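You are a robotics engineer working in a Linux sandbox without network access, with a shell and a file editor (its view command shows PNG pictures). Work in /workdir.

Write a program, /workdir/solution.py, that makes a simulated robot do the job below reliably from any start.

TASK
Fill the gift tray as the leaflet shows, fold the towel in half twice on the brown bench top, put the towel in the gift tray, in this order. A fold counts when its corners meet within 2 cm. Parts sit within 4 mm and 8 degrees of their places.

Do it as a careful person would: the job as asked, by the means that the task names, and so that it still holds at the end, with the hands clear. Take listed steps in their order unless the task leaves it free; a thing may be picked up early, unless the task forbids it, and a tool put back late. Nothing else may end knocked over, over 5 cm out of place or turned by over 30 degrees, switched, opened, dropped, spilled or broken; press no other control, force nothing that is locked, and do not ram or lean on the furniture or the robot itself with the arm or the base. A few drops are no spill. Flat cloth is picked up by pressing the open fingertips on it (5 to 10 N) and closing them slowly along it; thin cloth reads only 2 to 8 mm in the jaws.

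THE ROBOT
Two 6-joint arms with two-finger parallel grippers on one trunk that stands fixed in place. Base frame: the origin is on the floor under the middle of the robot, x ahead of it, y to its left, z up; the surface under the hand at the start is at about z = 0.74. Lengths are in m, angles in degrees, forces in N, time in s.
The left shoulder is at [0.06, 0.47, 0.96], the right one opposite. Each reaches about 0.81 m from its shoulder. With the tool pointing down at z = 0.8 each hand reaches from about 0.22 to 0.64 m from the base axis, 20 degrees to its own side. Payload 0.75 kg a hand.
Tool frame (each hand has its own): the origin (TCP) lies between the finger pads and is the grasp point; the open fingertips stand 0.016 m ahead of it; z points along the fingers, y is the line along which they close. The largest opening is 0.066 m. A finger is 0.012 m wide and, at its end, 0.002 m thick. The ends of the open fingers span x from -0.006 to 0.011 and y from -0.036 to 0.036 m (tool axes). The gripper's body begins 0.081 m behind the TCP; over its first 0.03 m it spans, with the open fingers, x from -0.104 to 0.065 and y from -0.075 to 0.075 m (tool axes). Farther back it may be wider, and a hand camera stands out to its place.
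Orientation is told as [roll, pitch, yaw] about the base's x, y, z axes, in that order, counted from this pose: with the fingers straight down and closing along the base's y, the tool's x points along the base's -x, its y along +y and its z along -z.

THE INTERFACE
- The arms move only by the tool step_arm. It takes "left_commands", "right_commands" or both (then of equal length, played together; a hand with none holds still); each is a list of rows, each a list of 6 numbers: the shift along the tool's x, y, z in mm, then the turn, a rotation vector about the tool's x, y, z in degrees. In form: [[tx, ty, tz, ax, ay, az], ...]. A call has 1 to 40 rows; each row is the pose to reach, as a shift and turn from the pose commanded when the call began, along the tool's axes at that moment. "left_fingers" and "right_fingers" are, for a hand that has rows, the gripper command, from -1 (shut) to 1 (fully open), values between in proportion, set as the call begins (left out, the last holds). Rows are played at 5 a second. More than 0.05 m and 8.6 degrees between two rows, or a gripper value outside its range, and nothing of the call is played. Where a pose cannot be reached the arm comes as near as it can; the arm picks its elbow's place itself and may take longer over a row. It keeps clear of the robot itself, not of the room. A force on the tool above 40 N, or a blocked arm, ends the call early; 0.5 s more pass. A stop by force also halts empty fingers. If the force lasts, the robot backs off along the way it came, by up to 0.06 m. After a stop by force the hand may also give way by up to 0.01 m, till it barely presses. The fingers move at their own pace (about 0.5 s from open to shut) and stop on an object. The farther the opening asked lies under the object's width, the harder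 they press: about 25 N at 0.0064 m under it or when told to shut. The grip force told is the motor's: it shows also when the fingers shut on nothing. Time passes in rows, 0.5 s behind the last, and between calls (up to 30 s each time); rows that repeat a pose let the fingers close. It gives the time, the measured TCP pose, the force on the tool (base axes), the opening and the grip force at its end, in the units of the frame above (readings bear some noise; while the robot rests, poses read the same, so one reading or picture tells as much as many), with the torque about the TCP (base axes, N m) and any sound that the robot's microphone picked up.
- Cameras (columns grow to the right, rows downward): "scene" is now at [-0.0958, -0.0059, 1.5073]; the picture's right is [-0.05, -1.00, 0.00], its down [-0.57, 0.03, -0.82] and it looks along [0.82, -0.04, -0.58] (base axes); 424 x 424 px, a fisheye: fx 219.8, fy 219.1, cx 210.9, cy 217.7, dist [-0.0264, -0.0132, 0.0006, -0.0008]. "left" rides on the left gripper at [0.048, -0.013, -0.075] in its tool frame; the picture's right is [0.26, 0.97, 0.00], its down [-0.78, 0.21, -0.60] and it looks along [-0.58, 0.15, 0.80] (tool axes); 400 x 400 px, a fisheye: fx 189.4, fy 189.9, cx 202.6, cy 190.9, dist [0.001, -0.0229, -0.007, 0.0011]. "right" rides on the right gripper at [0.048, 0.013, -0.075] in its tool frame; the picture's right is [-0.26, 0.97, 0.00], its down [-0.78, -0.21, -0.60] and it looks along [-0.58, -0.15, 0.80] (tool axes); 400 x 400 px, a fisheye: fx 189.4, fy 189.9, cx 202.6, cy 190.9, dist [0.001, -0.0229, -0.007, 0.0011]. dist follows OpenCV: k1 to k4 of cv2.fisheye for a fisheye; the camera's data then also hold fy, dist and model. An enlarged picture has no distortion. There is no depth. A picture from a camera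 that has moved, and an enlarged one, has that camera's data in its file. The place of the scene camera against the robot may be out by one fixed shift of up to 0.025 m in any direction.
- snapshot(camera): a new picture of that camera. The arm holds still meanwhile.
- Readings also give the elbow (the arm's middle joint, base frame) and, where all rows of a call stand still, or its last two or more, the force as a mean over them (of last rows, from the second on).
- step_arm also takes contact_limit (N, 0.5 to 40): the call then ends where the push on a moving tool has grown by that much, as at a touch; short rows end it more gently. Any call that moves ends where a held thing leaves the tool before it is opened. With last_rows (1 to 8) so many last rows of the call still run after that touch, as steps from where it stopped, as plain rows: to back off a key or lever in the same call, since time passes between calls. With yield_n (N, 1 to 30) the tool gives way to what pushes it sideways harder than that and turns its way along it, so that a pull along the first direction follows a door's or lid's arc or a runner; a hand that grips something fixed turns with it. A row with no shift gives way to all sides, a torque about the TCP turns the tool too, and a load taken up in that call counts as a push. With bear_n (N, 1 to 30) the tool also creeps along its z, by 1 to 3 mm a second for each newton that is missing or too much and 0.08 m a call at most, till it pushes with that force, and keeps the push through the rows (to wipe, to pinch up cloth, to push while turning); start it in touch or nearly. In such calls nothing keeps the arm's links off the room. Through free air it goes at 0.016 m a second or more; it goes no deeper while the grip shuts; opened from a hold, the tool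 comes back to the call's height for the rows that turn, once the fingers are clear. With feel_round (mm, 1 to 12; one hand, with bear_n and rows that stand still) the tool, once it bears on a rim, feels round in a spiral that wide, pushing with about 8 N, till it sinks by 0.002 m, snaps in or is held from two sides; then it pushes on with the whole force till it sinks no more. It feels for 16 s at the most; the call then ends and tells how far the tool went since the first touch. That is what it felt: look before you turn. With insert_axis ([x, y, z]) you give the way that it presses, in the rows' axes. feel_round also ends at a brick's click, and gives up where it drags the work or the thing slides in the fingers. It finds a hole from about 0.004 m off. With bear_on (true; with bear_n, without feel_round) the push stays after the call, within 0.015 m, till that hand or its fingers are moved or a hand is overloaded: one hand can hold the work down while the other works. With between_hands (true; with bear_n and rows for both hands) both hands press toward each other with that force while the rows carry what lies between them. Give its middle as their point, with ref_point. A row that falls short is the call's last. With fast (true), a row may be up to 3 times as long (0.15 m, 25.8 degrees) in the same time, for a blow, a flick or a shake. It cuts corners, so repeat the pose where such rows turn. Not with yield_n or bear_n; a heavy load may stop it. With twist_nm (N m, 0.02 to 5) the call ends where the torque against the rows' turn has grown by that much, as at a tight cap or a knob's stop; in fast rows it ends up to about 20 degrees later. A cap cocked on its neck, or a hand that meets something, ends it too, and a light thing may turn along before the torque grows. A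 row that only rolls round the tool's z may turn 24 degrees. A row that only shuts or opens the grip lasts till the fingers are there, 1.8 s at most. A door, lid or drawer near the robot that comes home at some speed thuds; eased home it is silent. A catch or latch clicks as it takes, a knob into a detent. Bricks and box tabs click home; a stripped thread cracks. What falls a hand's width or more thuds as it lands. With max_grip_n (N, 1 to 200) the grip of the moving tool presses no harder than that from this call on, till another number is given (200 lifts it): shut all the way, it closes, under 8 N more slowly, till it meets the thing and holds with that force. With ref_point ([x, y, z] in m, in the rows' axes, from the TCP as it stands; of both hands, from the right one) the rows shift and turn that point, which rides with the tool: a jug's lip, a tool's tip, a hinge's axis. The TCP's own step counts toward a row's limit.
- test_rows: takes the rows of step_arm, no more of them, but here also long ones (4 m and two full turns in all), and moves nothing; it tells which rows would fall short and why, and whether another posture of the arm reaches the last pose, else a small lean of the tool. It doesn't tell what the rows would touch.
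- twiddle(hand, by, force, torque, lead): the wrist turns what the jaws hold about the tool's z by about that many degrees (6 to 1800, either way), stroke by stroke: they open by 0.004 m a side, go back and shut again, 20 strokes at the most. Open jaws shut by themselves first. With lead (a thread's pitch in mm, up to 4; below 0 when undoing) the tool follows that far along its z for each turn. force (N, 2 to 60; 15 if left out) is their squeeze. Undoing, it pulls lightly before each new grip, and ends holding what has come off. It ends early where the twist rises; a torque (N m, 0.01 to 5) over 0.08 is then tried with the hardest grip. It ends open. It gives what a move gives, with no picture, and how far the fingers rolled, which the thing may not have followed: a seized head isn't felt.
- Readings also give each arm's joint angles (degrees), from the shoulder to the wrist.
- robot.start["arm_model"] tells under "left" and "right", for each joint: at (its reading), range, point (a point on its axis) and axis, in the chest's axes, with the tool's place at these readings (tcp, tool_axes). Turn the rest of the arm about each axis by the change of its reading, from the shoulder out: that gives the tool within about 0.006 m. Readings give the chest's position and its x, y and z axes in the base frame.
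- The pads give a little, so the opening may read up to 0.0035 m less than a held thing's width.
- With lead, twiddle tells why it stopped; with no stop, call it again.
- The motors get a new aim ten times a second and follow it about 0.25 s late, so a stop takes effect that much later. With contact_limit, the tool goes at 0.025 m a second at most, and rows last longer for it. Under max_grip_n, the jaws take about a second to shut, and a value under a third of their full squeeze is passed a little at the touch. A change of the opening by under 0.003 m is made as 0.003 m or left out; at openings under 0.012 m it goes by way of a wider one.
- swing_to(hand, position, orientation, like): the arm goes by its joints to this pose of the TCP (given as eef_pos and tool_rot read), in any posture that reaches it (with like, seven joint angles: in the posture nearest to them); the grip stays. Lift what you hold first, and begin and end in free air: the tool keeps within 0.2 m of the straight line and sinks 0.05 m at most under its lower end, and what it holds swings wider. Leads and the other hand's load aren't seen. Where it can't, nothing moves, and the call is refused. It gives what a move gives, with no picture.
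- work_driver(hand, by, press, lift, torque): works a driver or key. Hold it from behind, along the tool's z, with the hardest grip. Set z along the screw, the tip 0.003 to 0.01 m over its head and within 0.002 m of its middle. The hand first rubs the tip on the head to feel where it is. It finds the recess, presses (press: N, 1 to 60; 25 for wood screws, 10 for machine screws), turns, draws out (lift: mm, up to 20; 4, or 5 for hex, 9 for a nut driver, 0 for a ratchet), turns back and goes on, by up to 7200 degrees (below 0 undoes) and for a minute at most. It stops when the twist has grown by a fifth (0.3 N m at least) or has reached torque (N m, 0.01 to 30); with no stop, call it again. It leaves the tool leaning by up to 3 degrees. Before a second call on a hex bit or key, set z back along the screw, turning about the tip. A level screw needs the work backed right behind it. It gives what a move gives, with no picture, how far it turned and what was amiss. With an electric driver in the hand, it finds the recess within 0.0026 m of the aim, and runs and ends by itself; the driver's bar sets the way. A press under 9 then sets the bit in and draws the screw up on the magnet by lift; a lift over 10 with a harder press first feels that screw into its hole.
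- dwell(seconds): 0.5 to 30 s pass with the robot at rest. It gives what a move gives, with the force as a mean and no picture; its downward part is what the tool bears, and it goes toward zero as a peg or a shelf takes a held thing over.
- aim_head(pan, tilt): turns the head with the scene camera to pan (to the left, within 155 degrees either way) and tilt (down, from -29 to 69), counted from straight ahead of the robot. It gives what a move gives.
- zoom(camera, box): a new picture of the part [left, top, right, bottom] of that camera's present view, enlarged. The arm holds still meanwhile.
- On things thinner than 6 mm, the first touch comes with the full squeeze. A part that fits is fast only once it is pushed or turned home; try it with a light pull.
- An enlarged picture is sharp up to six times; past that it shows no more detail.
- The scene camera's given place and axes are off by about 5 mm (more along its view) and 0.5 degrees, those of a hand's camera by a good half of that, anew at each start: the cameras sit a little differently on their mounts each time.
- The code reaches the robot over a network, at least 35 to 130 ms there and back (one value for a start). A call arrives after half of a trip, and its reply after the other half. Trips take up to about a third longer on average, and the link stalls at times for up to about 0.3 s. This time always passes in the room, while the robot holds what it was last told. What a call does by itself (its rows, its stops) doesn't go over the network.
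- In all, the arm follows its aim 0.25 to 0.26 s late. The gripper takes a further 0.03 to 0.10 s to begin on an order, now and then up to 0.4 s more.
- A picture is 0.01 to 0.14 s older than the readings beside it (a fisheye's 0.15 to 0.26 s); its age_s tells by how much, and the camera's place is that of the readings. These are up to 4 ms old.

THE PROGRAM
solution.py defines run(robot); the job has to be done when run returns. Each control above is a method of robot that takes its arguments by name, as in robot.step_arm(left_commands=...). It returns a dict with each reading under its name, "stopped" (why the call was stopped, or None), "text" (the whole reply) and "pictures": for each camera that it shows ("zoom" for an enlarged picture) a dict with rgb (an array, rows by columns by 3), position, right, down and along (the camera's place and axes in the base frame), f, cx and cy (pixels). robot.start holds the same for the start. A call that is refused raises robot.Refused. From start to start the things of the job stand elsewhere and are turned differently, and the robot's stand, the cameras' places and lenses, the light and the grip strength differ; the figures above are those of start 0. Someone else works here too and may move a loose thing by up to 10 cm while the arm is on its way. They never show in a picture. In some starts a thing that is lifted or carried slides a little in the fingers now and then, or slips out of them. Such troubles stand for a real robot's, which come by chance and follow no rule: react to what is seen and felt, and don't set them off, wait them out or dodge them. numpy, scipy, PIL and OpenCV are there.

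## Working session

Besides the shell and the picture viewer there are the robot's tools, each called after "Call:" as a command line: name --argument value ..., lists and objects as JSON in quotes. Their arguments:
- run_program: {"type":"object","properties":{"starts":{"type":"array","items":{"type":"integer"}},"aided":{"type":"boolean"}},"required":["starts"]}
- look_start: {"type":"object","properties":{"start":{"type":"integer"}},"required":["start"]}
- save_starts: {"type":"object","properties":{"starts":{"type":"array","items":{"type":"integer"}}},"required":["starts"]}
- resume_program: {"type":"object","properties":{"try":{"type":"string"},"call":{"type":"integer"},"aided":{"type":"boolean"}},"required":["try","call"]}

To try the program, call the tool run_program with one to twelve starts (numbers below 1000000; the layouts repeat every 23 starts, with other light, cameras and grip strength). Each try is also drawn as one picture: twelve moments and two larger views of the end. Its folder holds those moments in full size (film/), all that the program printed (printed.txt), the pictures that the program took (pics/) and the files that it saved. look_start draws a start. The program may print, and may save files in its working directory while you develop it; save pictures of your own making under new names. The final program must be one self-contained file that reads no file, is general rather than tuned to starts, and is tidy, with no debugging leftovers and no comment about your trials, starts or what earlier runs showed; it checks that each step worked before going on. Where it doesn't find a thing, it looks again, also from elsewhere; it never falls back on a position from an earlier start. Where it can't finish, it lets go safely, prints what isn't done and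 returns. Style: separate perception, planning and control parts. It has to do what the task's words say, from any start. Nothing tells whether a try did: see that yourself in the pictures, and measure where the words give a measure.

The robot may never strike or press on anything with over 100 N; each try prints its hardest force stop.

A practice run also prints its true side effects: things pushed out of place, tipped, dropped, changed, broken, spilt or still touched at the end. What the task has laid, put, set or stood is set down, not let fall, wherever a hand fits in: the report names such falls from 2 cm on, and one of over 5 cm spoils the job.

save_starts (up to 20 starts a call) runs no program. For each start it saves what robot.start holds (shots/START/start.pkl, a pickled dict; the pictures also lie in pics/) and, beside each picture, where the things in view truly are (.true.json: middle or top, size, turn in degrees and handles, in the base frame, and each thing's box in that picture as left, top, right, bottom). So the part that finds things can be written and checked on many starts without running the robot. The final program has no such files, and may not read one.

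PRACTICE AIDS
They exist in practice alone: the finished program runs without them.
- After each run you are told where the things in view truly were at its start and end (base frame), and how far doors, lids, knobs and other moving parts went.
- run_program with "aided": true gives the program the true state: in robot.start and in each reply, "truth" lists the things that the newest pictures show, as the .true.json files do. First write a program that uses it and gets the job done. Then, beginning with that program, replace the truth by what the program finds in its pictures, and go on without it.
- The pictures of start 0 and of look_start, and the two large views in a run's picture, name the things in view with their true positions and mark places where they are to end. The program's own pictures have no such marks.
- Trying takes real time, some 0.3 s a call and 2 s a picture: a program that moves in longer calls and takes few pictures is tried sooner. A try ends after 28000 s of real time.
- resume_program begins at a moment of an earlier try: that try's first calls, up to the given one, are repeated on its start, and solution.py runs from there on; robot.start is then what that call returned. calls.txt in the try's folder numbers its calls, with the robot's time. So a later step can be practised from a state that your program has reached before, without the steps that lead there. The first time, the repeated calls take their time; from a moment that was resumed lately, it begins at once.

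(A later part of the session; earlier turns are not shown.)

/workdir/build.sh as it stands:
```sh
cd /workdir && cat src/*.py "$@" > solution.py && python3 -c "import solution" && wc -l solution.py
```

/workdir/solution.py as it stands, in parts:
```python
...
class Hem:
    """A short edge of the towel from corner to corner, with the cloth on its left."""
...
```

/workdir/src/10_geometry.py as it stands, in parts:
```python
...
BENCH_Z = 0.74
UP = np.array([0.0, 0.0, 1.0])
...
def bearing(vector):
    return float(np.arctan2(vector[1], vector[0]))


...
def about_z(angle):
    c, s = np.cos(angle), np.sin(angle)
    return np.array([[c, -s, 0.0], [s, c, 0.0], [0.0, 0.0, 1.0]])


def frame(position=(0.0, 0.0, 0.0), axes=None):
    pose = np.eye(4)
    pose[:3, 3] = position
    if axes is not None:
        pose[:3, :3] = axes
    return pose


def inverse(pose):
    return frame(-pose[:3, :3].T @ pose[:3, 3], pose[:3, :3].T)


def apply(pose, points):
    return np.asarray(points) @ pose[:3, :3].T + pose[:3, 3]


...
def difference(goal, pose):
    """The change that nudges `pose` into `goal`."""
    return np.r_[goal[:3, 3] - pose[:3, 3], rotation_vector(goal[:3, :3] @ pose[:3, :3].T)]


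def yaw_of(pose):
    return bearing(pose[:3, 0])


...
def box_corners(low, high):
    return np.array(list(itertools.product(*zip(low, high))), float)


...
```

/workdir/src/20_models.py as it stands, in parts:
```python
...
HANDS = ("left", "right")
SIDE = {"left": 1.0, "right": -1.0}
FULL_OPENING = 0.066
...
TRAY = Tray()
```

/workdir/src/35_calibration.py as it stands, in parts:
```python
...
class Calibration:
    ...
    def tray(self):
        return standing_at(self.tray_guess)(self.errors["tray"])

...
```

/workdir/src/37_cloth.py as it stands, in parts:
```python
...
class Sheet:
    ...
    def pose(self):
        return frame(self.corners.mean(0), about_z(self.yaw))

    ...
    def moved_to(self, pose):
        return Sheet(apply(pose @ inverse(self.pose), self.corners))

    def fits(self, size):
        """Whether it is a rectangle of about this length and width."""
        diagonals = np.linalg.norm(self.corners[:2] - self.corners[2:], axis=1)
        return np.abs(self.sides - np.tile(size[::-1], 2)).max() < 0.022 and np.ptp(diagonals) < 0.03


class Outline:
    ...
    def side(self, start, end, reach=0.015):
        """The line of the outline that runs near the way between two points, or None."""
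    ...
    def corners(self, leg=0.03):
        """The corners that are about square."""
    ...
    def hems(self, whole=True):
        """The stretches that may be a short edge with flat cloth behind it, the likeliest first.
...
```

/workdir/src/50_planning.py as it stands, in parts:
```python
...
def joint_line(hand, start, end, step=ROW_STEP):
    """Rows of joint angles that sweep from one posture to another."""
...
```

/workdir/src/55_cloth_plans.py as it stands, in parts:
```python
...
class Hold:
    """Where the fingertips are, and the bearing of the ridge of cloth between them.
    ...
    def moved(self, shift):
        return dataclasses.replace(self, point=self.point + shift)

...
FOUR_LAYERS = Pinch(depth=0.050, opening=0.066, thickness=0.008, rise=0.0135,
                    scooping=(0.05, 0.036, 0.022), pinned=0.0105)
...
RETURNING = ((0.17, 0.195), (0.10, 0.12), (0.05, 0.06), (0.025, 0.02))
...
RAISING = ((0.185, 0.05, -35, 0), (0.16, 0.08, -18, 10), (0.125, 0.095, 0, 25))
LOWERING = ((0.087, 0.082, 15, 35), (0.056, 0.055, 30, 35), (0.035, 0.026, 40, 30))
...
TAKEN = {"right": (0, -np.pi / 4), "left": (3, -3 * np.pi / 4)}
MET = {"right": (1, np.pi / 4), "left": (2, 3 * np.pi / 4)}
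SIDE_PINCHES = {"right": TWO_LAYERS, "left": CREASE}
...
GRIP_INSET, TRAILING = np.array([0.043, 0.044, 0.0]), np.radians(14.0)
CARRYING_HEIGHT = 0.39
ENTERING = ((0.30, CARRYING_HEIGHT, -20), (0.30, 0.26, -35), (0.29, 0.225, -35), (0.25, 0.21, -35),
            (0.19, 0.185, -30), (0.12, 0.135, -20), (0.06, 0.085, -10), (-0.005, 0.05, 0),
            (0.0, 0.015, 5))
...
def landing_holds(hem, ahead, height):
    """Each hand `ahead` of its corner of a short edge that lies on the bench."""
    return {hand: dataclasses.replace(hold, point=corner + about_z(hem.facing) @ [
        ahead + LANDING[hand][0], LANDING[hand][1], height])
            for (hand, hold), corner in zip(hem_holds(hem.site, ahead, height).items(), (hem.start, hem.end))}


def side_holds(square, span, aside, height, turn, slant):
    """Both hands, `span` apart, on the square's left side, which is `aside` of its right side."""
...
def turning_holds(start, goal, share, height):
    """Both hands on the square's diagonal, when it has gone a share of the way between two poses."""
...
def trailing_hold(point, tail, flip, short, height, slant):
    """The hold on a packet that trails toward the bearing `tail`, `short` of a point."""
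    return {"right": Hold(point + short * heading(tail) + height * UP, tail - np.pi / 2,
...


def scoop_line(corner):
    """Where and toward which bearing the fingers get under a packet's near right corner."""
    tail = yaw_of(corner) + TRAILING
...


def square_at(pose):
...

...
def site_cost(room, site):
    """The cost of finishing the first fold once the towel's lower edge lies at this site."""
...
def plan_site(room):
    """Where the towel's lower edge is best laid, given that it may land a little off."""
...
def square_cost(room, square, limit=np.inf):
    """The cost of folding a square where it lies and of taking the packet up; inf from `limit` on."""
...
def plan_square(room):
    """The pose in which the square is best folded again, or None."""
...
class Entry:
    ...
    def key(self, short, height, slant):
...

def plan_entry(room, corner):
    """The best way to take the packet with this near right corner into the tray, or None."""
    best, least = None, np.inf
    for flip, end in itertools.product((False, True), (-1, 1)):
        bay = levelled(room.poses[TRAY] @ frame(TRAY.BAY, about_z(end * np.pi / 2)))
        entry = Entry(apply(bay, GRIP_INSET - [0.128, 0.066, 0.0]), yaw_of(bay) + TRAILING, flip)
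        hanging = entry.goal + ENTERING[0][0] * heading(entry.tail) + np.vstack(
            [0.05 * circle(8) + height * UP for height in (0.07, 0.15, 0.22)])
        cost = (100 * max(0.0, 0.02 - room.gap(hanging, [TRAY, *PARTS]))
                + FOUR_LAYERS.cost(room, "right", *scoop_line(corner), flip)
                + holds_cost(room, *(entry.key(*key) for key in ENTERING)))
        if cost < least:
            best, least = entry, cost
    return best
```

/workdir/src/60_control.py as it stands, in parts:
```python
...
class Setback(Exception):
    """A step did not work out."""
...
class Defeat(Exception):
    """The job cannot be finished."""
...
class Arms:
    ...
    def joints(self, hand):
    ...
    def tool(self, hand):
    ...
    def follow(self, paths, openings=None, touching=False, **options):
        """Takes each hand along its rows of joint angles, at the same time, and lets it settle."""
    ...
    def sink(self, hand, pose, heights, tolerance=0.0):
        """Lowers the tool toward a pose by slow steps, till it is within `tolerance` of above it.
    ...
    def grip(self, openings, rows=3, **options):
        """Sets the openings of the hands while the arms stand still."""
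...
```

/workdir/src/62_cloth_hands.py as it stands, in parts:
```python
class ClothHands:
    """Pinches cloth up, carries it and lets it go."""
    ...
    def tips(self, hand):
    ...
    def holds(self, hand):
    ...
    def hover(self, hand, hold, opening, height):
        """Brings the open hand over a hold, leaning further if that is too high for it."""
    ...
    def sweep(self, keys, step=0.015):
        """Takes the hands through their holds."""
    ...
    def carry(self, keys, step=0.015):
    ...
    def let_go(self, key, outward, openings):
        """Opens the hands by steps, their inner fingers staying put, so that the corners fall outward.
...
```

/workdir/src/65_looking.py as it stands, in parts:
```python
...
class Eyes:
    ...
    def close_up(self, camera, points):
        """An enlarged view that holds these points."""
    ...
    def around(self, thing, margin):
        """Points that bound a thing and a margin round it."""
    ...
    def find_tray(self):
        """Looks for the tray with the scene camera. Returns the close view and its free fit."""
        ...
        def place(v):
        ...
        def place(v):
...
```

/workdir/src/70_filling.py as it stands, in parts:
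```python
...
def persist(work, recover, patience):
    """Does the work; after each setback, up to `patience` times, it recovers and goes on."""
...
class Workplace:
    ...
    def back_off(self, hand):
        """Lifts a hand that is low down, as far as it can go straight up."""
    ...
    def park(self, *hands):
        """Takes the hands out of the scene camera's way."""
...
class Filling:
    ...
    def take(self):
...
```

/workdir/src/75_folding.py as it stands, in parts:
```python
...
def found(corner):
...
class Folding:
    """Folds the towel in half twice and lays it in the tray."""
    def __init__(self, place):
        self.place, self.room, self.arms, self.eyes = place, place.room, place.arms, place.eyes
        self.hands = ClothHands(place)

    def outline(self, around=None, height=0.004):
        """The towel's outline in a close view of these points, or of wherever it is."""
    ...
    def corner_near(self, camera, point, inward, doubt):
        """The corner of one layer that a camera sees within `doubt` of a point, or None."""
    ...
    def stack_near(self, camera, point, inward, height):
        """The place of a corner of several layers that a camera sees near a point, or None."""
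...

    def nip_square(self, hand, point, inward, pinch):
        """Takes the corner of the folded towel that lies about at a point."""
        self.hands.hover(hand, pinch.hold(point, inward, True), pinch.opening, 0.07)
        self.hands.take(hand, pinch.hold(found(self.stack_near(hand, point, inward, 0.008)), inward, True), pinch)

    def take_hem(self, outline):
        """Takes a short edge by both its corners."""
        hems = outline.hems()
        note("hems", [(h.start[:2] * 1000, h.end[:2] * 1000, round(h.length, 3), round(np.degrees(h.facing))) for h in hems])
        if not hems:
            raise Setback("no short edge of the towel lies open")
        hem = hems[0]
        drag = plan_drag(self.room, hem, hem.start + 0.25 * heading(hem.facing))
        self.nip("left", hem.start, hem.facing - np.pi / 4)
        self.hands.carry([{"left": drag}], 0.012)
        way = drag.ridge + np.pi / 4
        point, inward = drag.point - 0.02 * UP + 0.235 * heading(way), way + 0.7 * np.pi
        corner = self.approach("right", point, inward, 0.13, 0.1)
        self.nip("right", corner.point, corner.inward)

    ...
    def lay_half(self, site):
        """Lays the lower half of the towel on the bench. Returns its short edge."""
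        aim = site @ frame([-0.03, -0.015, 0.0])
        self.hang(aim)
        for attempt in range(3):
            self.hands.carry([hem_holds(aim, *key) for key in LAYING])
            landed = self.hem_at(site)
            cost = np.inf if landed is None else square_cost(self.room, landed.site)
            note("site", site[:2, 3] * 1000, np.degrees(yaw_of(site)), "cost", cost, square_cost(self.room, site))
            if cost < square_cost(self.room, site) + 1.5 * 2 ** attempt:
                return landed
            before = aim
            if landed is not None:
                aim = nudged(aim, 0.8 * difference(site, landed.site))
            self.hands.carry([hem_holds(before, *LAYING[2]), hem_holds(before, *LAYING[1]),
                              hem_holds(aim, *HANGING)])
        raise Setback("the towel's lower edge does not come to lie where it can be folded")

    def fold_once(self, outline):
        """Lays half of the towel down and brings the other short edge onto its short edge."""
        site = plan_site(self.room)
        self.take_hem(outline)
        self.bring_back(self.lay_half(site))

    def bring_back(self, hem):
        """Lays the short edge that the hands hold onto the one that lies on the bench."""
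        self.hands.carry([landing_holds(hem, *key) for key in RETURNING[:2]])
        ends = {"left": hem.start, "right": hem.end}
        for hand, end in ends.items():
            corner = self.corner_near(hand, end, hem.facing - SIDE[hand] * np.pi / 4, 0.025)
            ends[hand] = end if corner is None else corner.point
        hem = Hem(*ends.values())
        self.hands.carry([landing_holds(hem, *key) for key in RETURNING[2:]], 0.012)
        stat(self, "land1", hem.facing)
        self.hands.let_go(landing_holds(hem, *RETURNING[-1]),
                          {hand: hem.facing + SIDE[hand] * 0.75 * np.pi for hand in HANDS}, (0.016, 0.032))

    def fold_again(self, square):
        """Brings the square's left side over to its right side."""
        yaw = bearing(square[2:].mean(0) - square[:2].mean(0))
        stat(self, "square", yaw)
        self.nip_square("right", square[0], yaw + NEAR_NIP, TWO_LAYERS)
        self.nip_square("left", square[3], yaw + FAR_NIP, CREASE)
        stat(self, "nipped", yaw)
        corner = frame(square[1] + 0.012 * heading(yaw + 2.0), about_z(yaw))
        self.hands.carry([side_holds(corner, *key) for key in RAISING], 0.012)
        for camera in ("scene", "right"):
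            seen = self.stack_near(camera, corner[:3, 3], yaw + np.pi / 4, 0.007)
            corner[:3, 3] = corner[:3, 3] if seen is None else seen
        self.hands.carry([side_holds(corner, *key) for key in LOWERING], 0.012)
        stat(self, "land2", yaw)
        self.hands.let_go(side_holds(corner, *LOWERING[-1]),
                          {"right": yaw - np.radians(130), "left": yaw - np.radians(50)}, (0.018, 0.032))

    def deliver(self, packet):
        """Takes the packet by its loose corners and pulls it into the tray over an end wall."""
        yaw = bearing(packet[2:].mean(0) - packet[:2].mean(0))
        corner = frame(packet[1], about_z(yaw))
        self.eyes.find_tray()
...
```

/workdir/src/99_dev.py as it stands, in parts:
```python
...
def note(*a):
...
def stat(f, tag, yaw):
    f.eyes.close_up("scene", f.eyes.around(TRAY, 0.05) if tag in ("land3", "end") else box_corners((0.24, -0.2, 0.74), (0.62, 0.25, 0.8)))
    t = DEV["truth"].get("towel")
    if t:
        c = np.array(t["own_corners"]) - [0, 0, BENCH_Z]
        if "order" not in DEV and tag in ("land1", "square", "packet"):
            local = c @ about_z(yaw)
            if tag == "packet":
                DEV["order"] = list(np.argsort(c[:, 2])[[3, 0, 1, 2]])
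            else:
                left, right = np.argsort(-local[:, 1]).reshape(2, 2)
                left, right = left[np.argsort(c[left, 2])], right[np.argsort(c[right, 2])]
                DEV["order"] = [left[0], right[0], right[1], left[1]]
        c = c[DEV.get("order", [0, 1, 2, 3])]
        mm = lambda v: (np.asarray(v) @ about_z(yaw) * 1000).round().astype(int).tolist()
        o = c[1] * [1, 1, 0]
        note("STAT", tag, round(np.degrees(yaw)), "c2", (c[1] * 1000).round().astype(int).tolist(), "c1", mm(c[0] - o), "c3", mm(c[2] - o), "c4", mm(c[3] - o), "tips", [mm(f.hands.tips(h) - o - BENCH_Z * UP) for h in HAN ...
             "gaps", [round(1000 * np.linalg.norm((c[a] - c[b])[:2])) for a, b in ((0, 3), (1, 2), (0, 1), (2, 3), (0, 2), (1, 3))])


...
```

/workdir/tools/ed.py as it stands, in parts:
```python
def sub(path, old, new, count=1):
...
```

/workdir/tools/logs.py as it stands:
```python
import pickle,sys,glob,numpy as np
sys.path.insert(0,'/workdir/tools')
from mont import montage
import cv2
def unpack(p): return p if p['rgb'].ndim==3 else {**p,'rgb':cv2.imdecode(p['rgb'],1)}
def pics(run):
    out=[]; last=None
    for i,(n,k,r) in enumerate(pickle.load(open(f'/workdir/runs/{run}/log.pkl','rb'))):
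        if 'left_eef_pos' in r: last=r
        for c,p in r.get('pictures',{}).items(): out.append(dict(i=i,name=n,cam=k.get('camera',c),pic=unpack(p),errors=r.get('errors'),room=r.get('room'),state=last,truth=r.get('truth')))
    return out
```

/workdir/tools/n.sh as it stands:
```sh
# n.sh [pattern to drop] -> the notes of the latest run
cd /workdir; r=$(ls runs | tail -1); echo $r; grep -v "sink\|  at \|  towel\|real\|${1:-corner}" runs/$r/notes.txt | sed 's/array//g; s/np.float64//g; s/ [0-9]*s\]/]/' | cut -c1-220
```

```bash
cd /workdir && cp -r src src_bak_ctx9 && cat tools/ed.py && python3 - <<'EOF'
exec(open('tools/ed.py').read())
f='src/75_folding.py'
s=open(f).read()
a=s.index("    def fold_once(self, outline):")
head=s[:a]
head=head.replace('''        self.hands = ClothHands(place)
''','''        self.hands = ClothHands(place)
        self.folds, self.yaw = 0, 0.0
''')
head=head.replace('''    def nip_square(self, hand, point, inward, pinch):
        """Takes the corner of the folded towel that lies about at a point."""
        self.hands.hover''','''    def nip_square(self, hand, square):
        """Takes the hand's corner of the square's left side."""
        pinch, (index, inward) = SIDE_PINCHES[hand], TAKEN[hand]
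        point, inward = square.corners[index], square.yaw + inward
        self.hands.hover''')
head=head.replace("hems = outline.hems()\n","hems = outline.hems(whole=False)\n")
head=head.replace("square_cost(self.room, landed.site)","site_cost(self.room, landed.site)").replace("square_cost(self.room, site)","site_cost(self.room, site)")
tail='''    def fold_once(self, outline):
        """Lays half of the towel down and brings the other short edge onto its short edge."""
        site = plan_site(self.room)
        self.take_hem(outline)
        hem = self.lay_half(site)
        self.hands.carry([landing_holds(hem, *key) for key in RETURNING[:2]])
        ends = {"left": hem.start, "right": hem.end}
        for hand, end in ends.items():
            corner = self.corner_near(hand, end, hem.facing - SIDE[hand] * np.pi / 4, 0.025)
            ends[hand] = end if corner is None else corner.point
        hem = Hem(*ends.values())
        self.hands.carry([landing_holds(hem, *key) for key in RETURNING[2:]], 0.012)
        stat(self, "land1", hem.facing)
        self.hands.let_go(landing_holds(hem, *RETURNING[-1]),
                          {hand: hem.facing + SIDE[hand] * 0.75 * np.pi for hand in HANDS}, (0.016, 0.032))
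        self.folds, self.yaw = 1, hem.facing

    def turn(self, square, goal):
        """Slides the square to a pose under the fingertips of both hands."""
        for hand, hold in turning_holds(square.pose, goal, 0.0, 0.008).items():
            self.hands.hover(hand, hold, 0.012, 0.05)
            self.arms.sink(hand, self.hands.pose(hand, hold), (0.025, 0.01, 0.0))
        self.hands.sweep([turning_holds(square.pose, goal, share, 0.008)
                          for share in (0.25, 0.5, 0.75, 1.0)], 0.008)
        self.yaw = yaw_of(goal)
        self.hands.sweep([turning_holds(square.pose, goal, 1.0, height) for height in (0.03, 0.07)], 0.012)

    def fold_again(self, square):
        """Brings the square's left side over to its right side."""
        for hand in ("right", "left"):
            self.nip_square(hand, square)
        stat(self, "nipped", square.yaw)
        span = np.linalg.norm(self.hands.tips("left") - self.hands.tips("right")) + 0.002
        square = square.moved_to(square.pose @ frame([-0.005, 0.012, 0.0]))
        self.hands.carry([side_holds(square, span, *key) for key in RAISING], 0.012)
        for hand in ("right", "left"):
            index, inward = MET[hand]
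            seen = self.stack_near(hand, square.corners[index], square.yaw + inward, 0.007)
            if seen is not None:
                square.corners[index] = seen
        stat(self, "raised", square.yaw)
        self.hands.carry([side_holds(square, span, *key) for key in LOWERING], 0.012)
        stat(self, "land2", square.yaw)
        self.hands.let_go(side_holds(square, span, *LOWERING[-1]),
                          {"right": square.yaw - np.radians(130), "left": square.yaw - np.radians(50)},
                          (0.018, 0.032))
        self.folds, self.yaw = 2, square.yaw

    def deliver(self, packet):
        """Takes the packet by its loose corners and pulls it into the tray over an end wall."""
        corner = frame(packet.corners[1], about_z(packet.yaw))
        self.eyes.find_tray()
        entry = plan_entry(self.room, corner)
        if entry is None:
            raise Setback("the right hand cannot take the towel into the tray")
        note("entry", entry.goal[:2] * 1000, np.degrees(entry.tail), entry.flip)
        self.hands.hover("right", FOUR_LAYERS.hold(*scoop_line(corner), entry.flip), FULL_OPENING, 0.08)
        corner[:3, 3] = found(self.stack_near("right", packet.corners[1], packet.yaw + np.pi / 4, 0.009))
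        start, tail = scoop_line(corner)
        self.hands.take("right", FOUR_LAYERS.hold(start, tail, entry.flip), FOUR_LAYERS)
        stat(self, "scooped", packet.yaw)
        self.hands.carry([trailing_hold(start, tail, entry.flip, *key) for key in (
            (0.055, 0.05, 25), (0.08, 0.14, 25), (0.10, 0.28, 15), (0.08, CARRYING_HEIGHT, 0))])
        self.arms.follow({"right": joint_line("right", self.arms.joints("right"), self.room.calibration.joints(
            "right", self.hands.pose("right", entry.key(*ENTERING[0])["right"])), 0.015)})
        self.hands.carry([entry.key(*key) for key in ENTERING[1:2]])
        self.eyes.close_up("scene", self.eyes.around(TRAY, 0.05))
        self.hands.carry([entry.key(*key) for key in ENTERING[2:]], 0.014)
        stat(self, "land3", entry.tail - TRAILING)
        self.hands.let_go(entry.key(*ENTERING[-1]), {"right": entry.tail + np.pi}, (0.022, 0.034))
        self.yaw = entry.tail - TRAILING

    def sheet(self, height):
        self.place.park(*HANDS)
        sheet = self.outline(height=height).sheet(self.yaw)
        note("SHAPE", sheet and (sheet.corners[:, :2].ravel() * 1000, sheet.sides * 1000, round(np.degrees(sheet.yaw))))
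        return sheet

    def second(self):
        square = self.sheet(0.008)
        stat(self, "square", square.yaw)
        goal = plan_square(self.room)
        self.turn(square, goal)
        square = self.sheet(0.008)
        stat(self, "turned", square.yaw)
        note("cost", square_cost(self.room, square), square_cost(self.room, square_at(goal)), 1000 * difference(square.pose, goal))
        self.fold_again(square)
        packet = self.sheet(0.012)
        stat(self, "packet", packet.yaw)
        self.deliver(packet)
        self.sheet(0.016)
        stat(self, "end", self.yaw)

    def run(self):
        self.place.park(*HANDS)
        self.fold_once(self.outline())
        self.second()
'''
open(f,'w').write(head+tail)
sub('src/99_dev.py','box_corners((0.24, -0.2, 0.74), (0.62, 0.25, 0.8))','box_corners((0.24, -0.15, 0.74), (0.66, 0.3, 0.8))')
EOF
cat > exp/a1.py <<'EOF'

def experiment(place):
    f = Folding(place)
    f.yaw = np.radians(20)
    f.second()
EOF
sh build.sh exp/a1.py
```

```text
def sub(path, old, new, count=1):
    path='/workdir/src/'+path
    s=open(path).read()
    assert s.count(old)>=1, (path, old)
    open(path,'w').write(s.replace(old,new,count))
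def span(path, a, b, new):
    path='/workdir/src/'+path
    s=open(path).read(); i=s.index(a); j=s.index(b,i) if b else len(s)
    open(path,'w').write(s[:i]+new+s[j:])
2911 solution.pyTraceback (most recent call last):
  File "<stdin>", line 118, in <module>
  File "<string>", line 3, in sub
FileNotFoundError: [Errno 2] No such file or directory: '/workdir/src/src/99_dev.py'
```

Call:
resume_program --try "069_start4" --call 260 --aided true

```text
start 4: the program ran to its end; ended at 684 s after 85 calls; force stops 0; side effects: none; picture: runs/076_start4/film.png
truly, at the start (base frame, m): gift tray middle [0.478, -0.363, 0.76], turned -142.0 degrees; hair mask jar middle [0.312, -0.037, 0.765], turned 173.0 degrees; shampoo bar box middle [0.582, -0.044, 0.775], turned -75.0 degrees; hair oil bottle middle [0.498, 0.0, 0.785], turned -76.0 degrees; hair tie box middle [0.437, 0.035, 0.78], turned 178.0 degrees; hair mist bottle middle [0.56, -0.122, 0.789], turned -100.0 degrees; conditioner bottle middle [0.487, -0.079, 0.799], turned -165.0 degrees; towel middle [0.41, 0.303, 0.757], its own corners [[0.314, 0.411, 0.743], [0.417, 0.326, 0.743], [0.562, 0.206, 0.743], [0.317, 0.168, 0.743]], 37% lying open; brown bench top top [0.605, 0.02, 0.74], turned -90.0 degrees; gift tray top [0.452, -0.384, 0.744], turned -142.0 degrees
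truly, at the end (base frame, m): gift tray middle [0.472, -0.364, 0.76], turned -142.0 degrees; hair mask jar middle [0.467, -0.213, 0.769], turned 121.0 degrees; shampoo bar box middle [0.5, -0.257, 0.779], turned -142.0 degrees; hair oil bottle middle [0.53, -0.296, 0.789], turned -114.0 degrees; hair tie box middle [0.559, -0.333, 0.784], turned -140.0 degrees; hair mist bottle middle [0.586, -0.369, 0.793], turned 176.0 degrees; conditioner bottle middle [0.62, -0.409, 0.803], turned 129.0 degrees; towel middle [0.448, -0.412, 0.757], its own corners [[0.553, -0.441, 0.78], [0.573, -0.451, 0.747], [0.577, -0.444, 0.752], [0.575, -0.447, 0.766]], 26% lying open; brown bench top top [0.605, 0.02, 0.74], turned -90.0 degrees; gift tray top [0.445, -0.384, 0.744], turned -142.0 degrees; sun fluid box middle [0.535, -0.82, 0.789], turned -75.0 degrees; wide lock lid middle [0.45, -0.895, 0.757], turned -99.0 degrees
```

```bash
cd /workdir && sh tools/n.sh "sink|towel"
```

```text
076_start4
[6] SHAPE (([302. , 153.5, 384.8, -91.4, 615.2,  -8.7, 534.8, 234.1]), ([258.5, 244.8, 255.7, 246.3]), 19)
[7] STAT square 19 c2 [388, -85, 3] c1 [2, 256, 3] c3 [5, -4, 7] c4 [-5, 245, 4] tips [] [0.0324, 0.0319] gaps [13, 6, 256, 249, 260, 245]
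[20] SHAPE (([290.9,  32.3, 530.1, -86.5, 631.4, 130. , 402.1, 250.9]), ([267. , 239.1, 259.2, 245.3]), 64)
[21] STAT turned 64 c2 [523, -80, 3] c1 [5, 256, 3] c3 [4, -6, 6] c4 [-3, 245, 4] tips [] [0.0124, 0.0119] gaps [14, 7, 256, 251, 262, 245]
[21] cost 0.1911 0.1694 [ -0.2   2.2   0.    0.    0.  -35.6]
[24] corner stack right [290.9  32.3] [294.1  31.4]
[28]   pressed right 0.4477 [-0.2 -0.7  0.6] tilt 13.6165 reach 18.8022
[32]   pinched right 0.0072
[36] corner stack left [402.1 250.9] [403.1 253. ]
[40]   pressed left 0.3974 [ 0.   0.3 -0.4] tilt 4.0353 reach 29.5733
[41]   pinched left 0.0045
[44] STAT nipped 64 c2 [515, -68, 3] c1 [32, 222, 12] c3 [4, -5, 6] c4 [22, 214, 19] tips [[228, 228, 16], [30, 213, 12]] [0.0043, 0.0069] gaps [12, 6, 224, 220, 228, 216]
[46] corner stack right [517.1 -85.7] [534.4 -77.3]
[47] corner stack left [618.4 130.8] [628.9 149.3]
[48] STAT raised 65 c2 [523, -71, 3] c1 [17, 131, 93] c3 [3, -5, 6] c4 [7, 126, 101] tips [[205, 124, 94], [11, 125, 92]] [0.0042, 0.0065] gaps [11, 6, 132, 131, 137, 127]
[50] STAT land2 65 c2 [522, -72, 3] c1 [33, 25, 29] c3 [4, -5, 6] c4 [20, 26, 36] tips [[221, 29, 27], [26, 23, 27]] [0.0042, 0.0065] gaps [13, 6, 41, 34, 41, 33]
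[51]   open [([ 0.8, -0.5, -0.6]), ([-0.3,  4.5, -2.9])]
[52]   open [([-1.4, -0.8, -4. ]), ([ 0.7,  1.3, -0.1])]
[56] SHAPE (([402.2, -17.3, 527.2, -79.2, 641. , 144.1, 518.1, 201.2]), ([139.6, 250.6, 135.5, 247.4]), 63)
[57] STAT packet 63 c2 [521, -72, 3] c1 [18, 8, 29] c3 [5, -7, 6] c4 [2, -1, 22] tips [] [0.0322, 0.0324] gaps [19, 8, 20, 6, 20, 2]
[58] find tray (239, 241, ([ 2.1,  5.5, -4. , -2.8, -3.6, -6.5]))
[58] entry [ 515.2 -440.4] 141.4698 False
[60] corner stack right [527.2 -79.2] [532.5 -77.5]
[64]   pressed right -0.5996 [-0.2 -0.5  0.3] tilt 23.9582 reach 14.1085
[68]   pinched right 0.0097
[71] STAT scooped 63 c2 [528, -36, 20] c1 [20, 6, 48] c3 [5, -9, 35] c4 [8, -11, 52] tips [[11, 17, 17]] [0.0322, 0.0091] gaps [20, 10, 20, 4, 21, 13]
[78] STAT land3 127 c2 [543, -438, 28] c1 [34, 0, 42] c3 [11, -11, 25] c4 [12, -21, 44] tips [[8, 20, 22]] [0.0322, 0.0088] gaps [30, 16, 34, 9, 25, 24]
[79]   open [([0.6, 1.4, 1.4])]
[80]   open [([-2.4,  3.7, -1.2])]
[84] SHAPE (([ 504.8, -563.8,  578.1, -455.6,  405.2, -279.4,  316.2, -366.2]), ([130.7, 246.9, 124.3, 273.2]), 134)
[85] STAT end 127 c2 [573, -451, 7] c1 [20, 10, 40] c3 [3, -7, 12] c4 [2, -4, 26] tips [] [0.0322, 0.0335] gaps [23, 8, 22, 4, 24, 4]
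```

```bash
cd /workdir && python3 - <<'EOF'
exec(open('tools/ed.py').read())
sub('99_dev.py','box_corners((0.24, -0.2, 0.74), (0.62, 0.25, 0.8))','box_corners((0.24, -0.15, 0.74), (0.66, 0.3, 0.8))')
EOF
python3 tools/seq.py 076_start4 all 4 400 44,46,47,48,50,57,60,71,78,85
```

```text
(no output)
```

View /workdir/view/a.png

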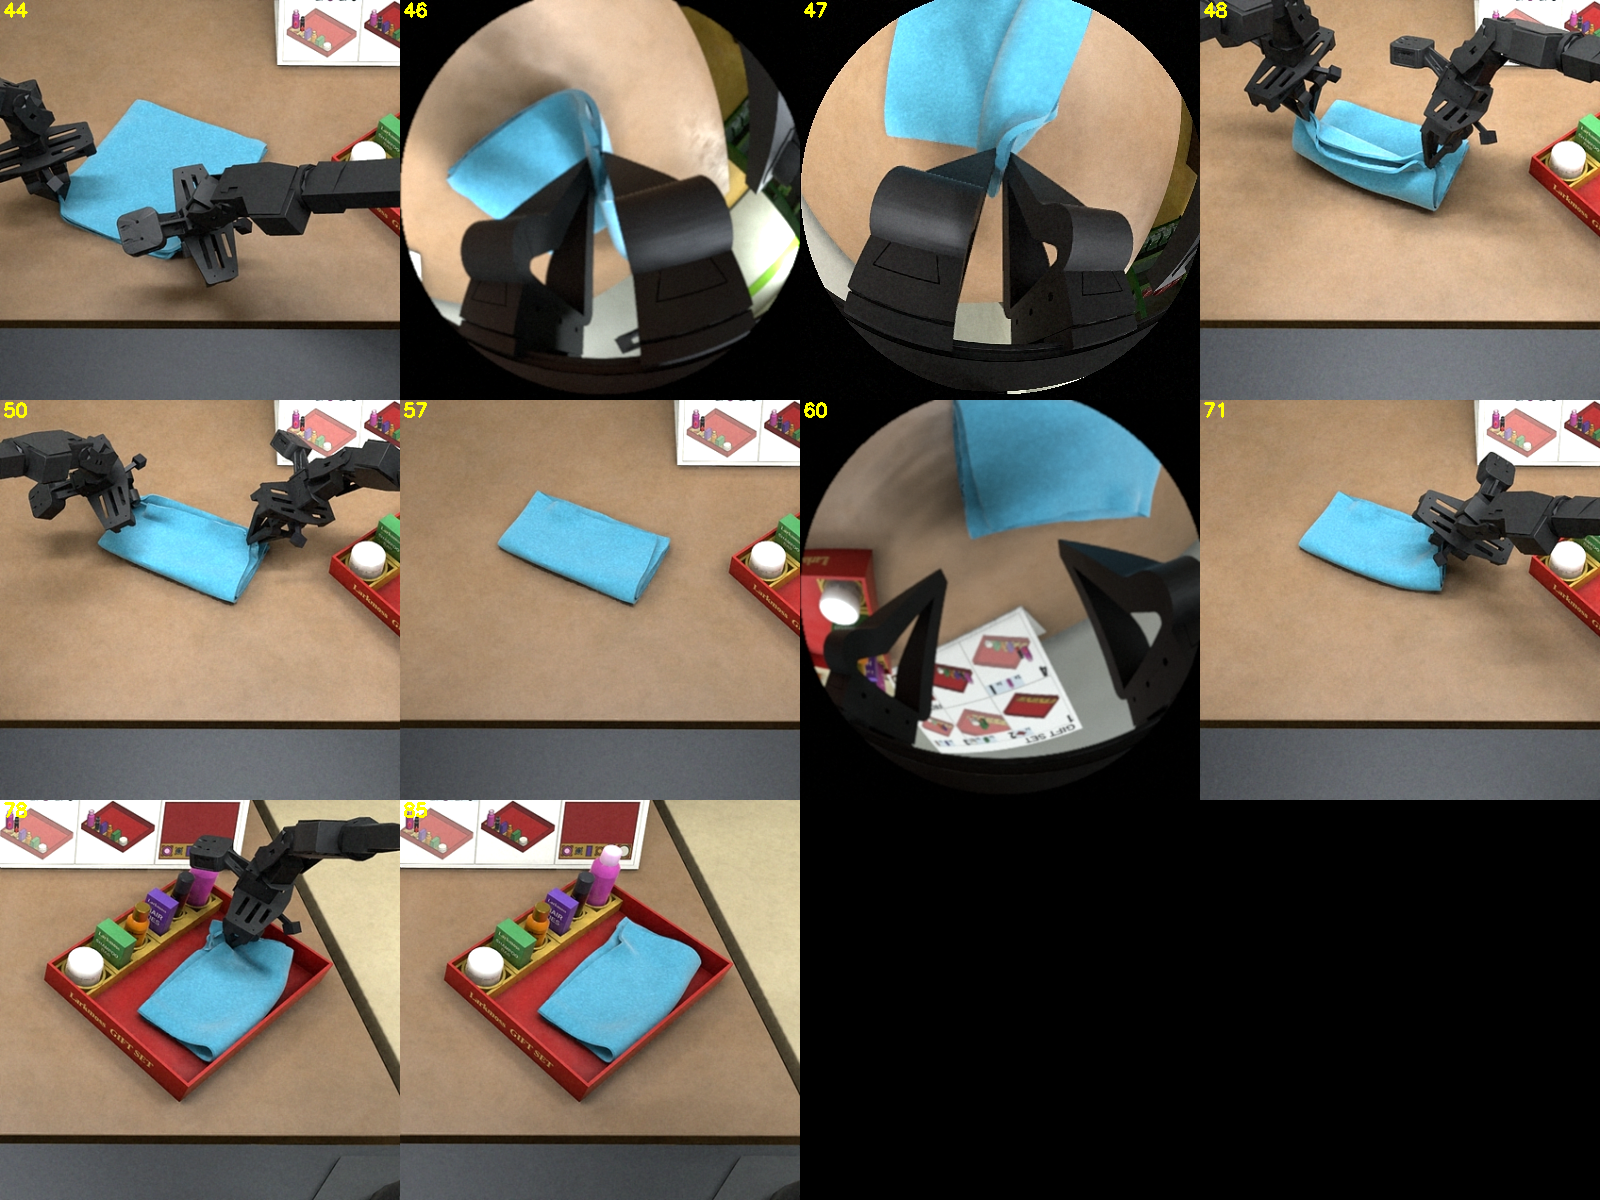

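```bash
cd /workdir && cat tools/res.sh; tail -32 runs/076_start4/calls.txt | cut -c1-80; python3 tools/seq.py 076_start4 all 2 800 57,85
```

```text
# res.sh run:call ... -> adds these moments to the resume table
cd /workdir; touch tools/moments.txt; for a in "$@"; do grep -qx "$a" tools/moments.txt || echo "$a" >> tools/moments.txt; done
python3 tools/mkres.py $(tail -14 tools/moments.txt) 010_start2:188 010_start3:229 010_start5:297 010_start7:213 >/dev/null
314 614.6 s step_arm
315 614.7 s snapshot
316 614.9 s zoom
317 615.1 s zoom
318 615.2 s zoom
319 623.9 s step_arm
320 624.0 s snapshot
321 626.1 s step_arm
322 628.2 s step_arm
323 630.3 s step_arm
324 632.2 s step_arm
325 634.0 s step_arm
326 636.5 s step_arm
327 638.7 s step_arm
328 641.6 s step_arm
329 643.0 s step_arm
330 643.8 s swing_to
331 643.8 s zoom
332 651.4 s step_arm
333 658.2 s step_arm
334 662.0 s step_arm
335 662.0 s zoom
336 670.7 s step_arm
337 671.9 s step_arm
338 671.9 s zoom
339 673.3 s step_arm
340 675.0 s step_arm
341 678.4 s step_arm
342 683.0 s step_arm
343 683.0 s snapshot
344 683.3 s zoom
345 683.6 s zoom
```

View /workdir/view/a.png

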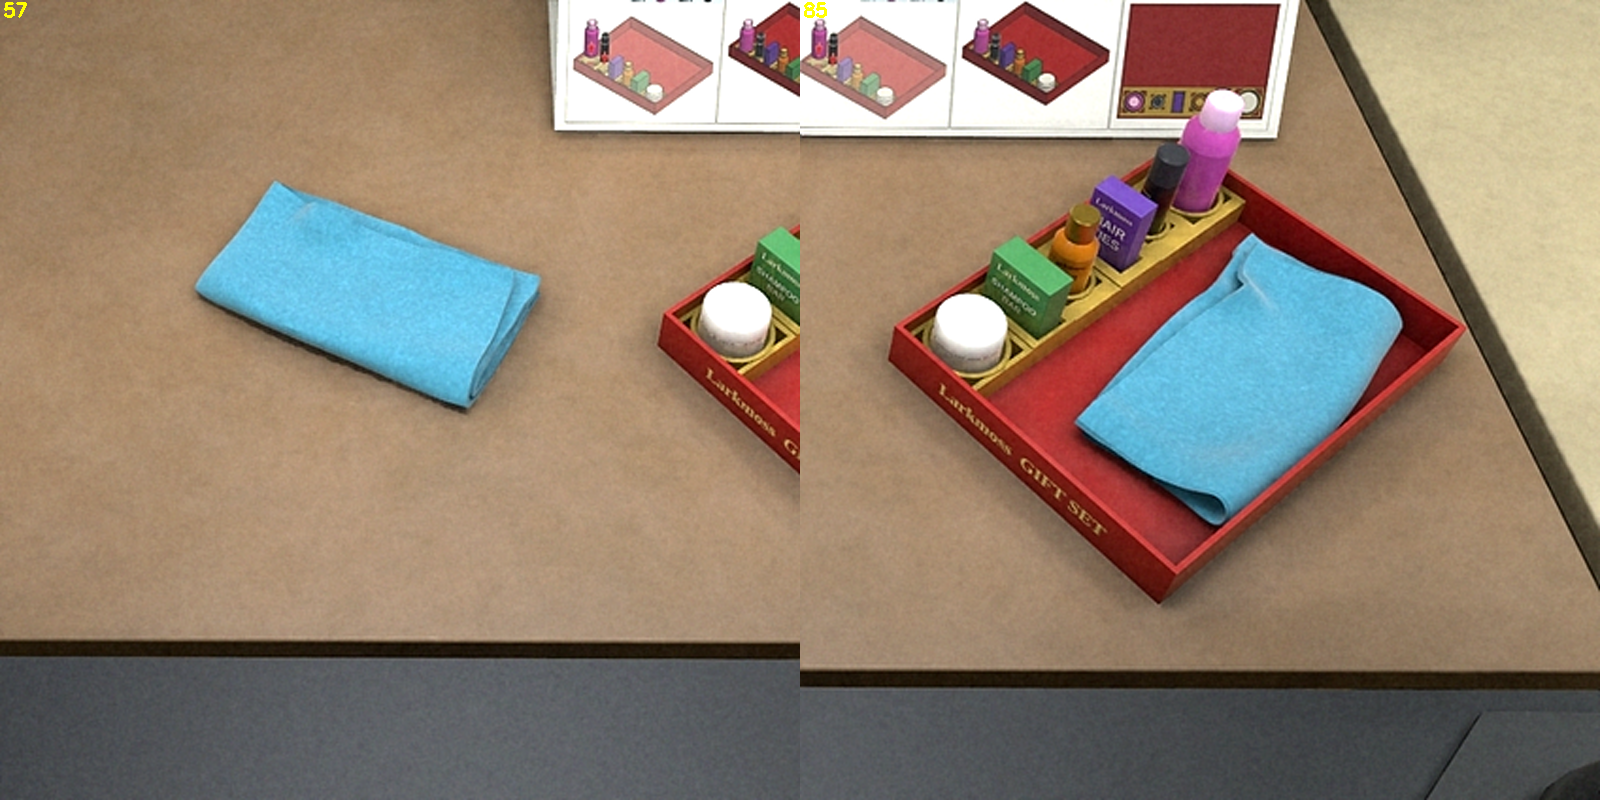

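```bash
cd /workdir && cat tools/mkres.py | head -30; sh tools/res.sh 076_start4:317 076_start4:345
cat > exp/a2.py <<'EOF'

def pat(f, corner, u, v, z, opening=0.03):
    H = f.hands
    yaw = yaw_of(corner)
    hold = Hold(apply(corner, [u, v, z]), yaw + np.pi / 4)
    H.sweep([{"right": hold.moved(0.035 * UP)}, {"right": hold}], 0.006)
    stat(f, "down", yaw)
    H.sweep([{"right": hold.moved(0.035 * UP)}], 0.008)
    stat(f, "up", yaw)


def experiment(place):
    f = Folding(place)
    f.yaw = np.radians(63)
    p = f.sheet(0.012)
    stat(f, "packet", p.yaw)
    corner = frame(p.corners[1], about_z(p.yaw))
    f.hands.hover("right", Hold(apply(corner, [0.045, 0.04, 0.012]), p.yaw + np.pi / 4), 0.03, 0.05)
    pat(f, corner, 0.05, 0.045, 0.010)
    pat(f, corner, 0.035, 0.03, 0.010)
    pat(f, corner, 0.025, 0.02, 0.010)
    H = f.hands
    for z in (0.02, 0.016, 0.012):
        hs = [Hold(apply(corner, [u, v, zz]), p.yaw + np.pi / 4) for u, v, zz in ((0.07, 0.05, 0.05), (0.07, 0.05, z), (-0.01, 0.0, z), (-0.01, 0.0, 0.05))]
        H.sweep([{"right": h} for h in hs], 0.006)
        stat(f, "stroke", p.yaw)
    f.sheet(0.012)
EOF
sh build.sh exp/a2.py
```

```text
# mkres.py run:call ... -> src/98_resume.py with the program's state at these calls
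import sys,pickle,base64,zlib
exec(open('/workdir/tools/dev.py').read())
S={}
for a in sys.argv[1:]:
    run,call=a.split(':'); L=pickle.load(open(f'/workdir/runs/{run}/log.pkl','rb'))
    base=L[0][2].get('base')
    i=int(call)-(base['call'] if base else 0); r={}
    for e in L[:i+1]: r.update(e[2])
    mounts=base['mounts'] if base else {h:inverse(read_pose(L[0][2],h))@reported_pose(L[0][2]['pictures'][h]) for h in HANDS}
    if base: bal=base['balances']
    else: R=Replay(run); bal=R.bal
    S[(r['time_s'],tuple(r['left_eef_pos']))]=dict(errors=r['errors'],room=r['room'],mounts=mounts,balances=bal,call=int(call),command=r.get('command'),extra=r.get('extra'))
open('/workdir/src/98_resume.py','w').write('\n\nimport base64, pickle\nRESUME = pickle.loads(base64.b64decode(%r))\n'%base64.b64encode(pickle.dumps(S)).decode())
print(list(S))
2933 solution.py
```

Call:
resume_program --try "076_start4" --call 317 --aided true

```text
start 4: the program ran to its end; ended at 686 s after 32 calls; force stops 0; side effects: none; picture: runs/077_start4/film.png
truly, at the start (base frame, m): gift tray middle [0.478, -0.363, 0.76], turned -142.0 degrees; hair mask jar middle [0.312, -0.037, 0.765], turned 173.0 degrees; shampoo bar box middle [0.582, -0.044, 0.775], turned -75.0 degrees; hair oil bottle middle [0.498, 0.0, 0.785], turned -76.0 degrees; hair tie box middle [0.437, 0.035, 0.78], turned 178.0 degrees; hair mist bottle middle [0.56, -0.122, 0.789], turned -100.0 degrees; conditioner bottle middle [0.487, -0.079, 0.799], turned -165.0 degrees; towel middle [0.41, 0.303, 0.757], its own corners [[0.314, 0.411, 0.743], [0.417, 0.326, 0.743], [0.562, 0.206, 0.743], [0.317, 0.168, 0.743]], 37% lying open; brown bench top top [0.605, 0.02, 0.74], turned -90.0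 degrees; gift tray top [0.452, -0.384, 0.744], turned -142.0 degrees
truly, at the end (base frame, m): gift tray middle [0.471, -0.364, 0.76], turned -142.0 degrees; hair mask jar middle [0.466, -0.213, 0.769], turned 121.0 degrees; shampoo bar box middle [0.5, -0.258, 0.779], turned -142.0 degrees; hair oil bottle middle [0.53, -0.296, 0.789], turned -114.0 degrees; hair tie box middle [0.559, -0.333, 0.784], turned -140.0 degrees; hair mist bottle middle [0.586, -0.369, 0.793], turned 176.0 degrees; conditioner bottle middle [0.619, -0.41, 0.803], turned 129.0 degrees; towel middle [0.526, -0.12, 0.76], its own corners [[0.513, -0.21, 0.776], [0.516, -0.213, 0.743], [0.52, -0.218, 0.759], [0.518, -0.216, 0.768]], 19% lying open; brown bench top top [0.605, 0.02, 0.74], turned -90.0 degrees; gift tray top [0.445, -0.384, 0.744], turned -142.0 degrees; sun fluid box middle [0.535, -0.82, 0.789], turned -75.0 degrees; wide lock lid middle [0.45, -0.895, 0.757], turned -99.0 degrees
```

```bash
cd /workdir && sh tools/n.sh "sink|towel"
```

```text
077_start4
[6] SHAPE (([402.3, -17.5, 527.3, -79. , 640.9, 144.1, 518. , 201.3]), ([139.4, 250.4, 135.6, 247.5]), 63)
[7] STAT packet 63 c2 [521, -72, 3] c1 [18, 8, 29] c3 [5, -7, 6] c4 [2, -1, 22] tips [] [0.0322, 0.0324] gaps [19, 8, 20, 6, 20, 2]
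[10] STAT down 63 c2 [525, -68, 3] c1 [24, 13, 33] c3 [4, -6, 7] c4 [4, 1, 25] tips [[46, 36, 19]] [0.0322, 0.0293] gaps [23, 7, 27, 7, 27, 4]
[12] STAT up 63 c2 [522, -72, 3] c1 [17, 8, 28] c3 [4, -6, 6] c4 [1, 0, 22] tips [[43, 38, 33]] [0.0322, 0.0295] gaps [18, 7, 19, 6, 19, 1]
[14] STAT down 63 c2 [524, -69, 2] c1 [14, 7, 19] c3 [5, -7, 7] c4 [4, 4, 25] tips [[31, 21, 19]] [0.0322, 0.0293] gaps [11, 8, 16, 11, 17, 5]
[16] STAT up 63 c2 [521, -73, 3] c1 [18, 7, 27] c3 [5, -5, 6] c4 [2, 0, 22] tips [[29, 23, 36]] [0.0322, 0.0295] gaps [17, 7, 19, 6, 18, 2]
[18] STAT down 63 c2 [523, -72, 2] c1 [15, 8, 17] c3 [5, -5, 8] c4 [3, 4, 22] tips [[24, 11, 17]] [0.0322, 0.0294] gaps [13, 7, 17, 9, 17, 4]
[20] STAT up 63 c2 [521, -73, 3] c1 [18, 7, 26] c3 [5, -6, 6] c4 [3, -1, 22] tips [[20, 13, 37]] [0.0322, 0.0295] gaps [17, 8, 19, 6, 18, 3]
[23] STAT stroke 63 c2 [536, -159, 3] c1 [13, 9, 27] c3 [5, -5, 6] c4 [2, 0, 22] tips [[56, 45, 48]] [0.0322, 0.0295] gaps [14, 7, 16, 6, 17, 2]
[26] STAT stroke 63 c2 [518, -211, 3] c1 [13, 1, 33] c3 [1, -7, 8] c4 [0, -3, 25] tips [[111, 54, 46]] [0.0322, 0.0295] gaps [13, 7, 13, 4, 14, 3]
[29] STAT stroke 63 c2 [516, -213, 3] c1 [1, 4, 37] c3 [-3, -6, 19] c4 [-2, -3, 28] tips [[113, 53, 46]] [0.0322, 0.0295] gaps [8, 6, 4, 3, 11, 4]
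[32] SHAPE (([ 436.3, -133.2,  589.7, -254.9,  629.7,  -39.9,  495.4,  -18. ]), ([195.8, 218.7, 136.1, 129.4]), 73)
```

```bash
cd /workdir && grep -n "LANDING =" src_bak_ctx8/55_cloth_plans.py; grep -n "BAY\|HALF\|WALL" src/20_models.py | head; python3 - <<'EOF'
exec(open('tools/ed.py').read())
span('75_folding.py','    def sheet(self, height):',None,'''    def run(self):
        persist(self.work, self.recover, 6)

    def work(self):
        """Looks at the towel and takes the step that its shape calls for, till it lies in the tray."""
        for _ in range(10):
            self.place.park(*HANDS)
            outline = self.outline(height=0.004 + 0.005 * self.folds)
            sheet = outline.sheet(self.yaw)
            note("SHAPE", self.folds, round(outline.area, 4), sheet and (sheet.corners[:, :2].ravel() * 1000, sheet.sides * 1000, round(np.degrees(sheet.yaw))))
            if self.folds == 2 and bay_excess(self.room, outline.points) < 0.1:
                stat(self, "end", self.yaw)
                note("bay", bay_excess(self.room, outline.points))
                return
            if self.folds == 2 and sheet and sheet.fits(PACKET):
                stat(self, "packet", sheet.yaw)
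                self.deliver(sheet)
            elif self.folds and sheet and sheet.fits(SQUARE):
                stat(self, "square", sheet.yaw)
                self.folds, goal = 1, plan_square(self.room)
                if goal is None:
                    raise Defeat("the bench has no room for the second fold")
                note("cost", square_cost(self.room, sheet), square_cost(self.room, square_at(goal)), 1000 * difference(sheet.pose, goal))
                if square_cost(self.room, sheet) < square_cost(self.room, square_at(goal)) + 0.8:
                    self.fold_again(sheet)
                else:
                    self.turn(sheet, goal)
            else:
                if self.folds:
                    stat(self, "odd", self.yaw)
                    raise Defeat("odd shape")
                self.folds = 0
                self.fold_once(outline)
        raise Defeat("the towel does not come to lie as it should")

    def recover(self):
        """Lowers what the hands hold to the bench and lets it go."""
        holding = [hand for hand in HANDS if self.hands.holds(hand)]
        if holding:
            self.hands.put_down(holding)
        for hand in HANDS:
            self.place.back_off(hand)
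''')
sub('55_cloth_plans.py','''def plan_entry(room, corner):''','''def bay_excess(room, points):
    """How far the farthest of the points lies outside the tray's empty bay."""
    return float((np.abs(apply(inverse(room.poses[TRAY]), points) - TRAY.BAY)[:, :2] - BAY_HALF).max())


def plan_entry(room, corner):''')
sub('55_cloth_plans.py','''CARRYING_HEIGHT = 0.39
''','''CARRYING_HEIGHT = 0.39
BAY_HALF = np.array([0.088, 0.156])
''')
s=open('src/62_cloth_hands.py').read()
s+='''
    def put_down(self, hands):
        """Lowers the hands straight to the bench and opens them."""
        key = {}
        for hand in hands:
            point, across = self.tips(hand), self.arms.tool(hand)[:3, 1]
            key[hand] = Hold(np.r_[point[:2], BENCH_Z + 0.03], bearing(across) - np.pi / 2)
        self.sweep([key])
        self.arms.grip(dict.fromkeys(hands, 0.04))
'''
open('src/62_cloth_hands.py','w').write(s)
EOF
sed -n '/^class Tray/,/def seat/p' src/20_models.py | head -40; sh build.sh
```

```text
150:LANDING = {"left": -0.019, "right": 0.014}
276:    HALF = np.array([0.125, 0.160])
277:    INNER = HALF - 0.004
281:    BAY = np.array([(ROW_FRONT + INNER[0]) / 2, 0.0, FLOOR])
285:        self.pieces = [box_corners([*-self.HALF, 0.0], [*self.HALF, self.HEIGHT])]
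336:            outer, inner, top = out * self.HALF[axis], out * self.INNER[axis], UP * self.HEIGHT
347:        within = np.all(np.abs(points[:, :2]) < self.HALF - 0.001, axis=1)
383:        outside = slab_distance(np.concatenate([flat - self.HALF,
class Tray:
    """The gift tray. Its frame lies in the middle of its foot; the row of pockets is at -x."""

    HALF = np.array([0.125, 0.160])
    INNER = HALF - 0.004
    HEIGHT, FLOOR = 0.040, 0.004
    ROW_X, ROW_FRONT, ROW_TOP, POCKET_TOP = -0.088, -0.055, 0.0262, 0.0282
    PLAY = 0.0026
    BAY = np.array([(ROW_FRONT + INNER[0]) / 2, 0.0, FLOOR])
    TOP, FOOT, SHELL, RIM = range(4)

    def __init__(self):
        self.pieces = [box_corners([*-self.HALF, 0.0], [*self.HALF, self.HEIGHT])]
        self.middle, self.bounds = UP * self.HEIGHT / 2, self.pieces[0]
        self._lines = []
        for part in PARTS:
            self._add_pocket(part)
        self._add_row()
        self._add_walls()
        *fields, self._faces = map(np.concatenate, zip(*self._lines))
        self._edges = Edges(*fields)

    def seat(self, part):
2938 solution.py
```

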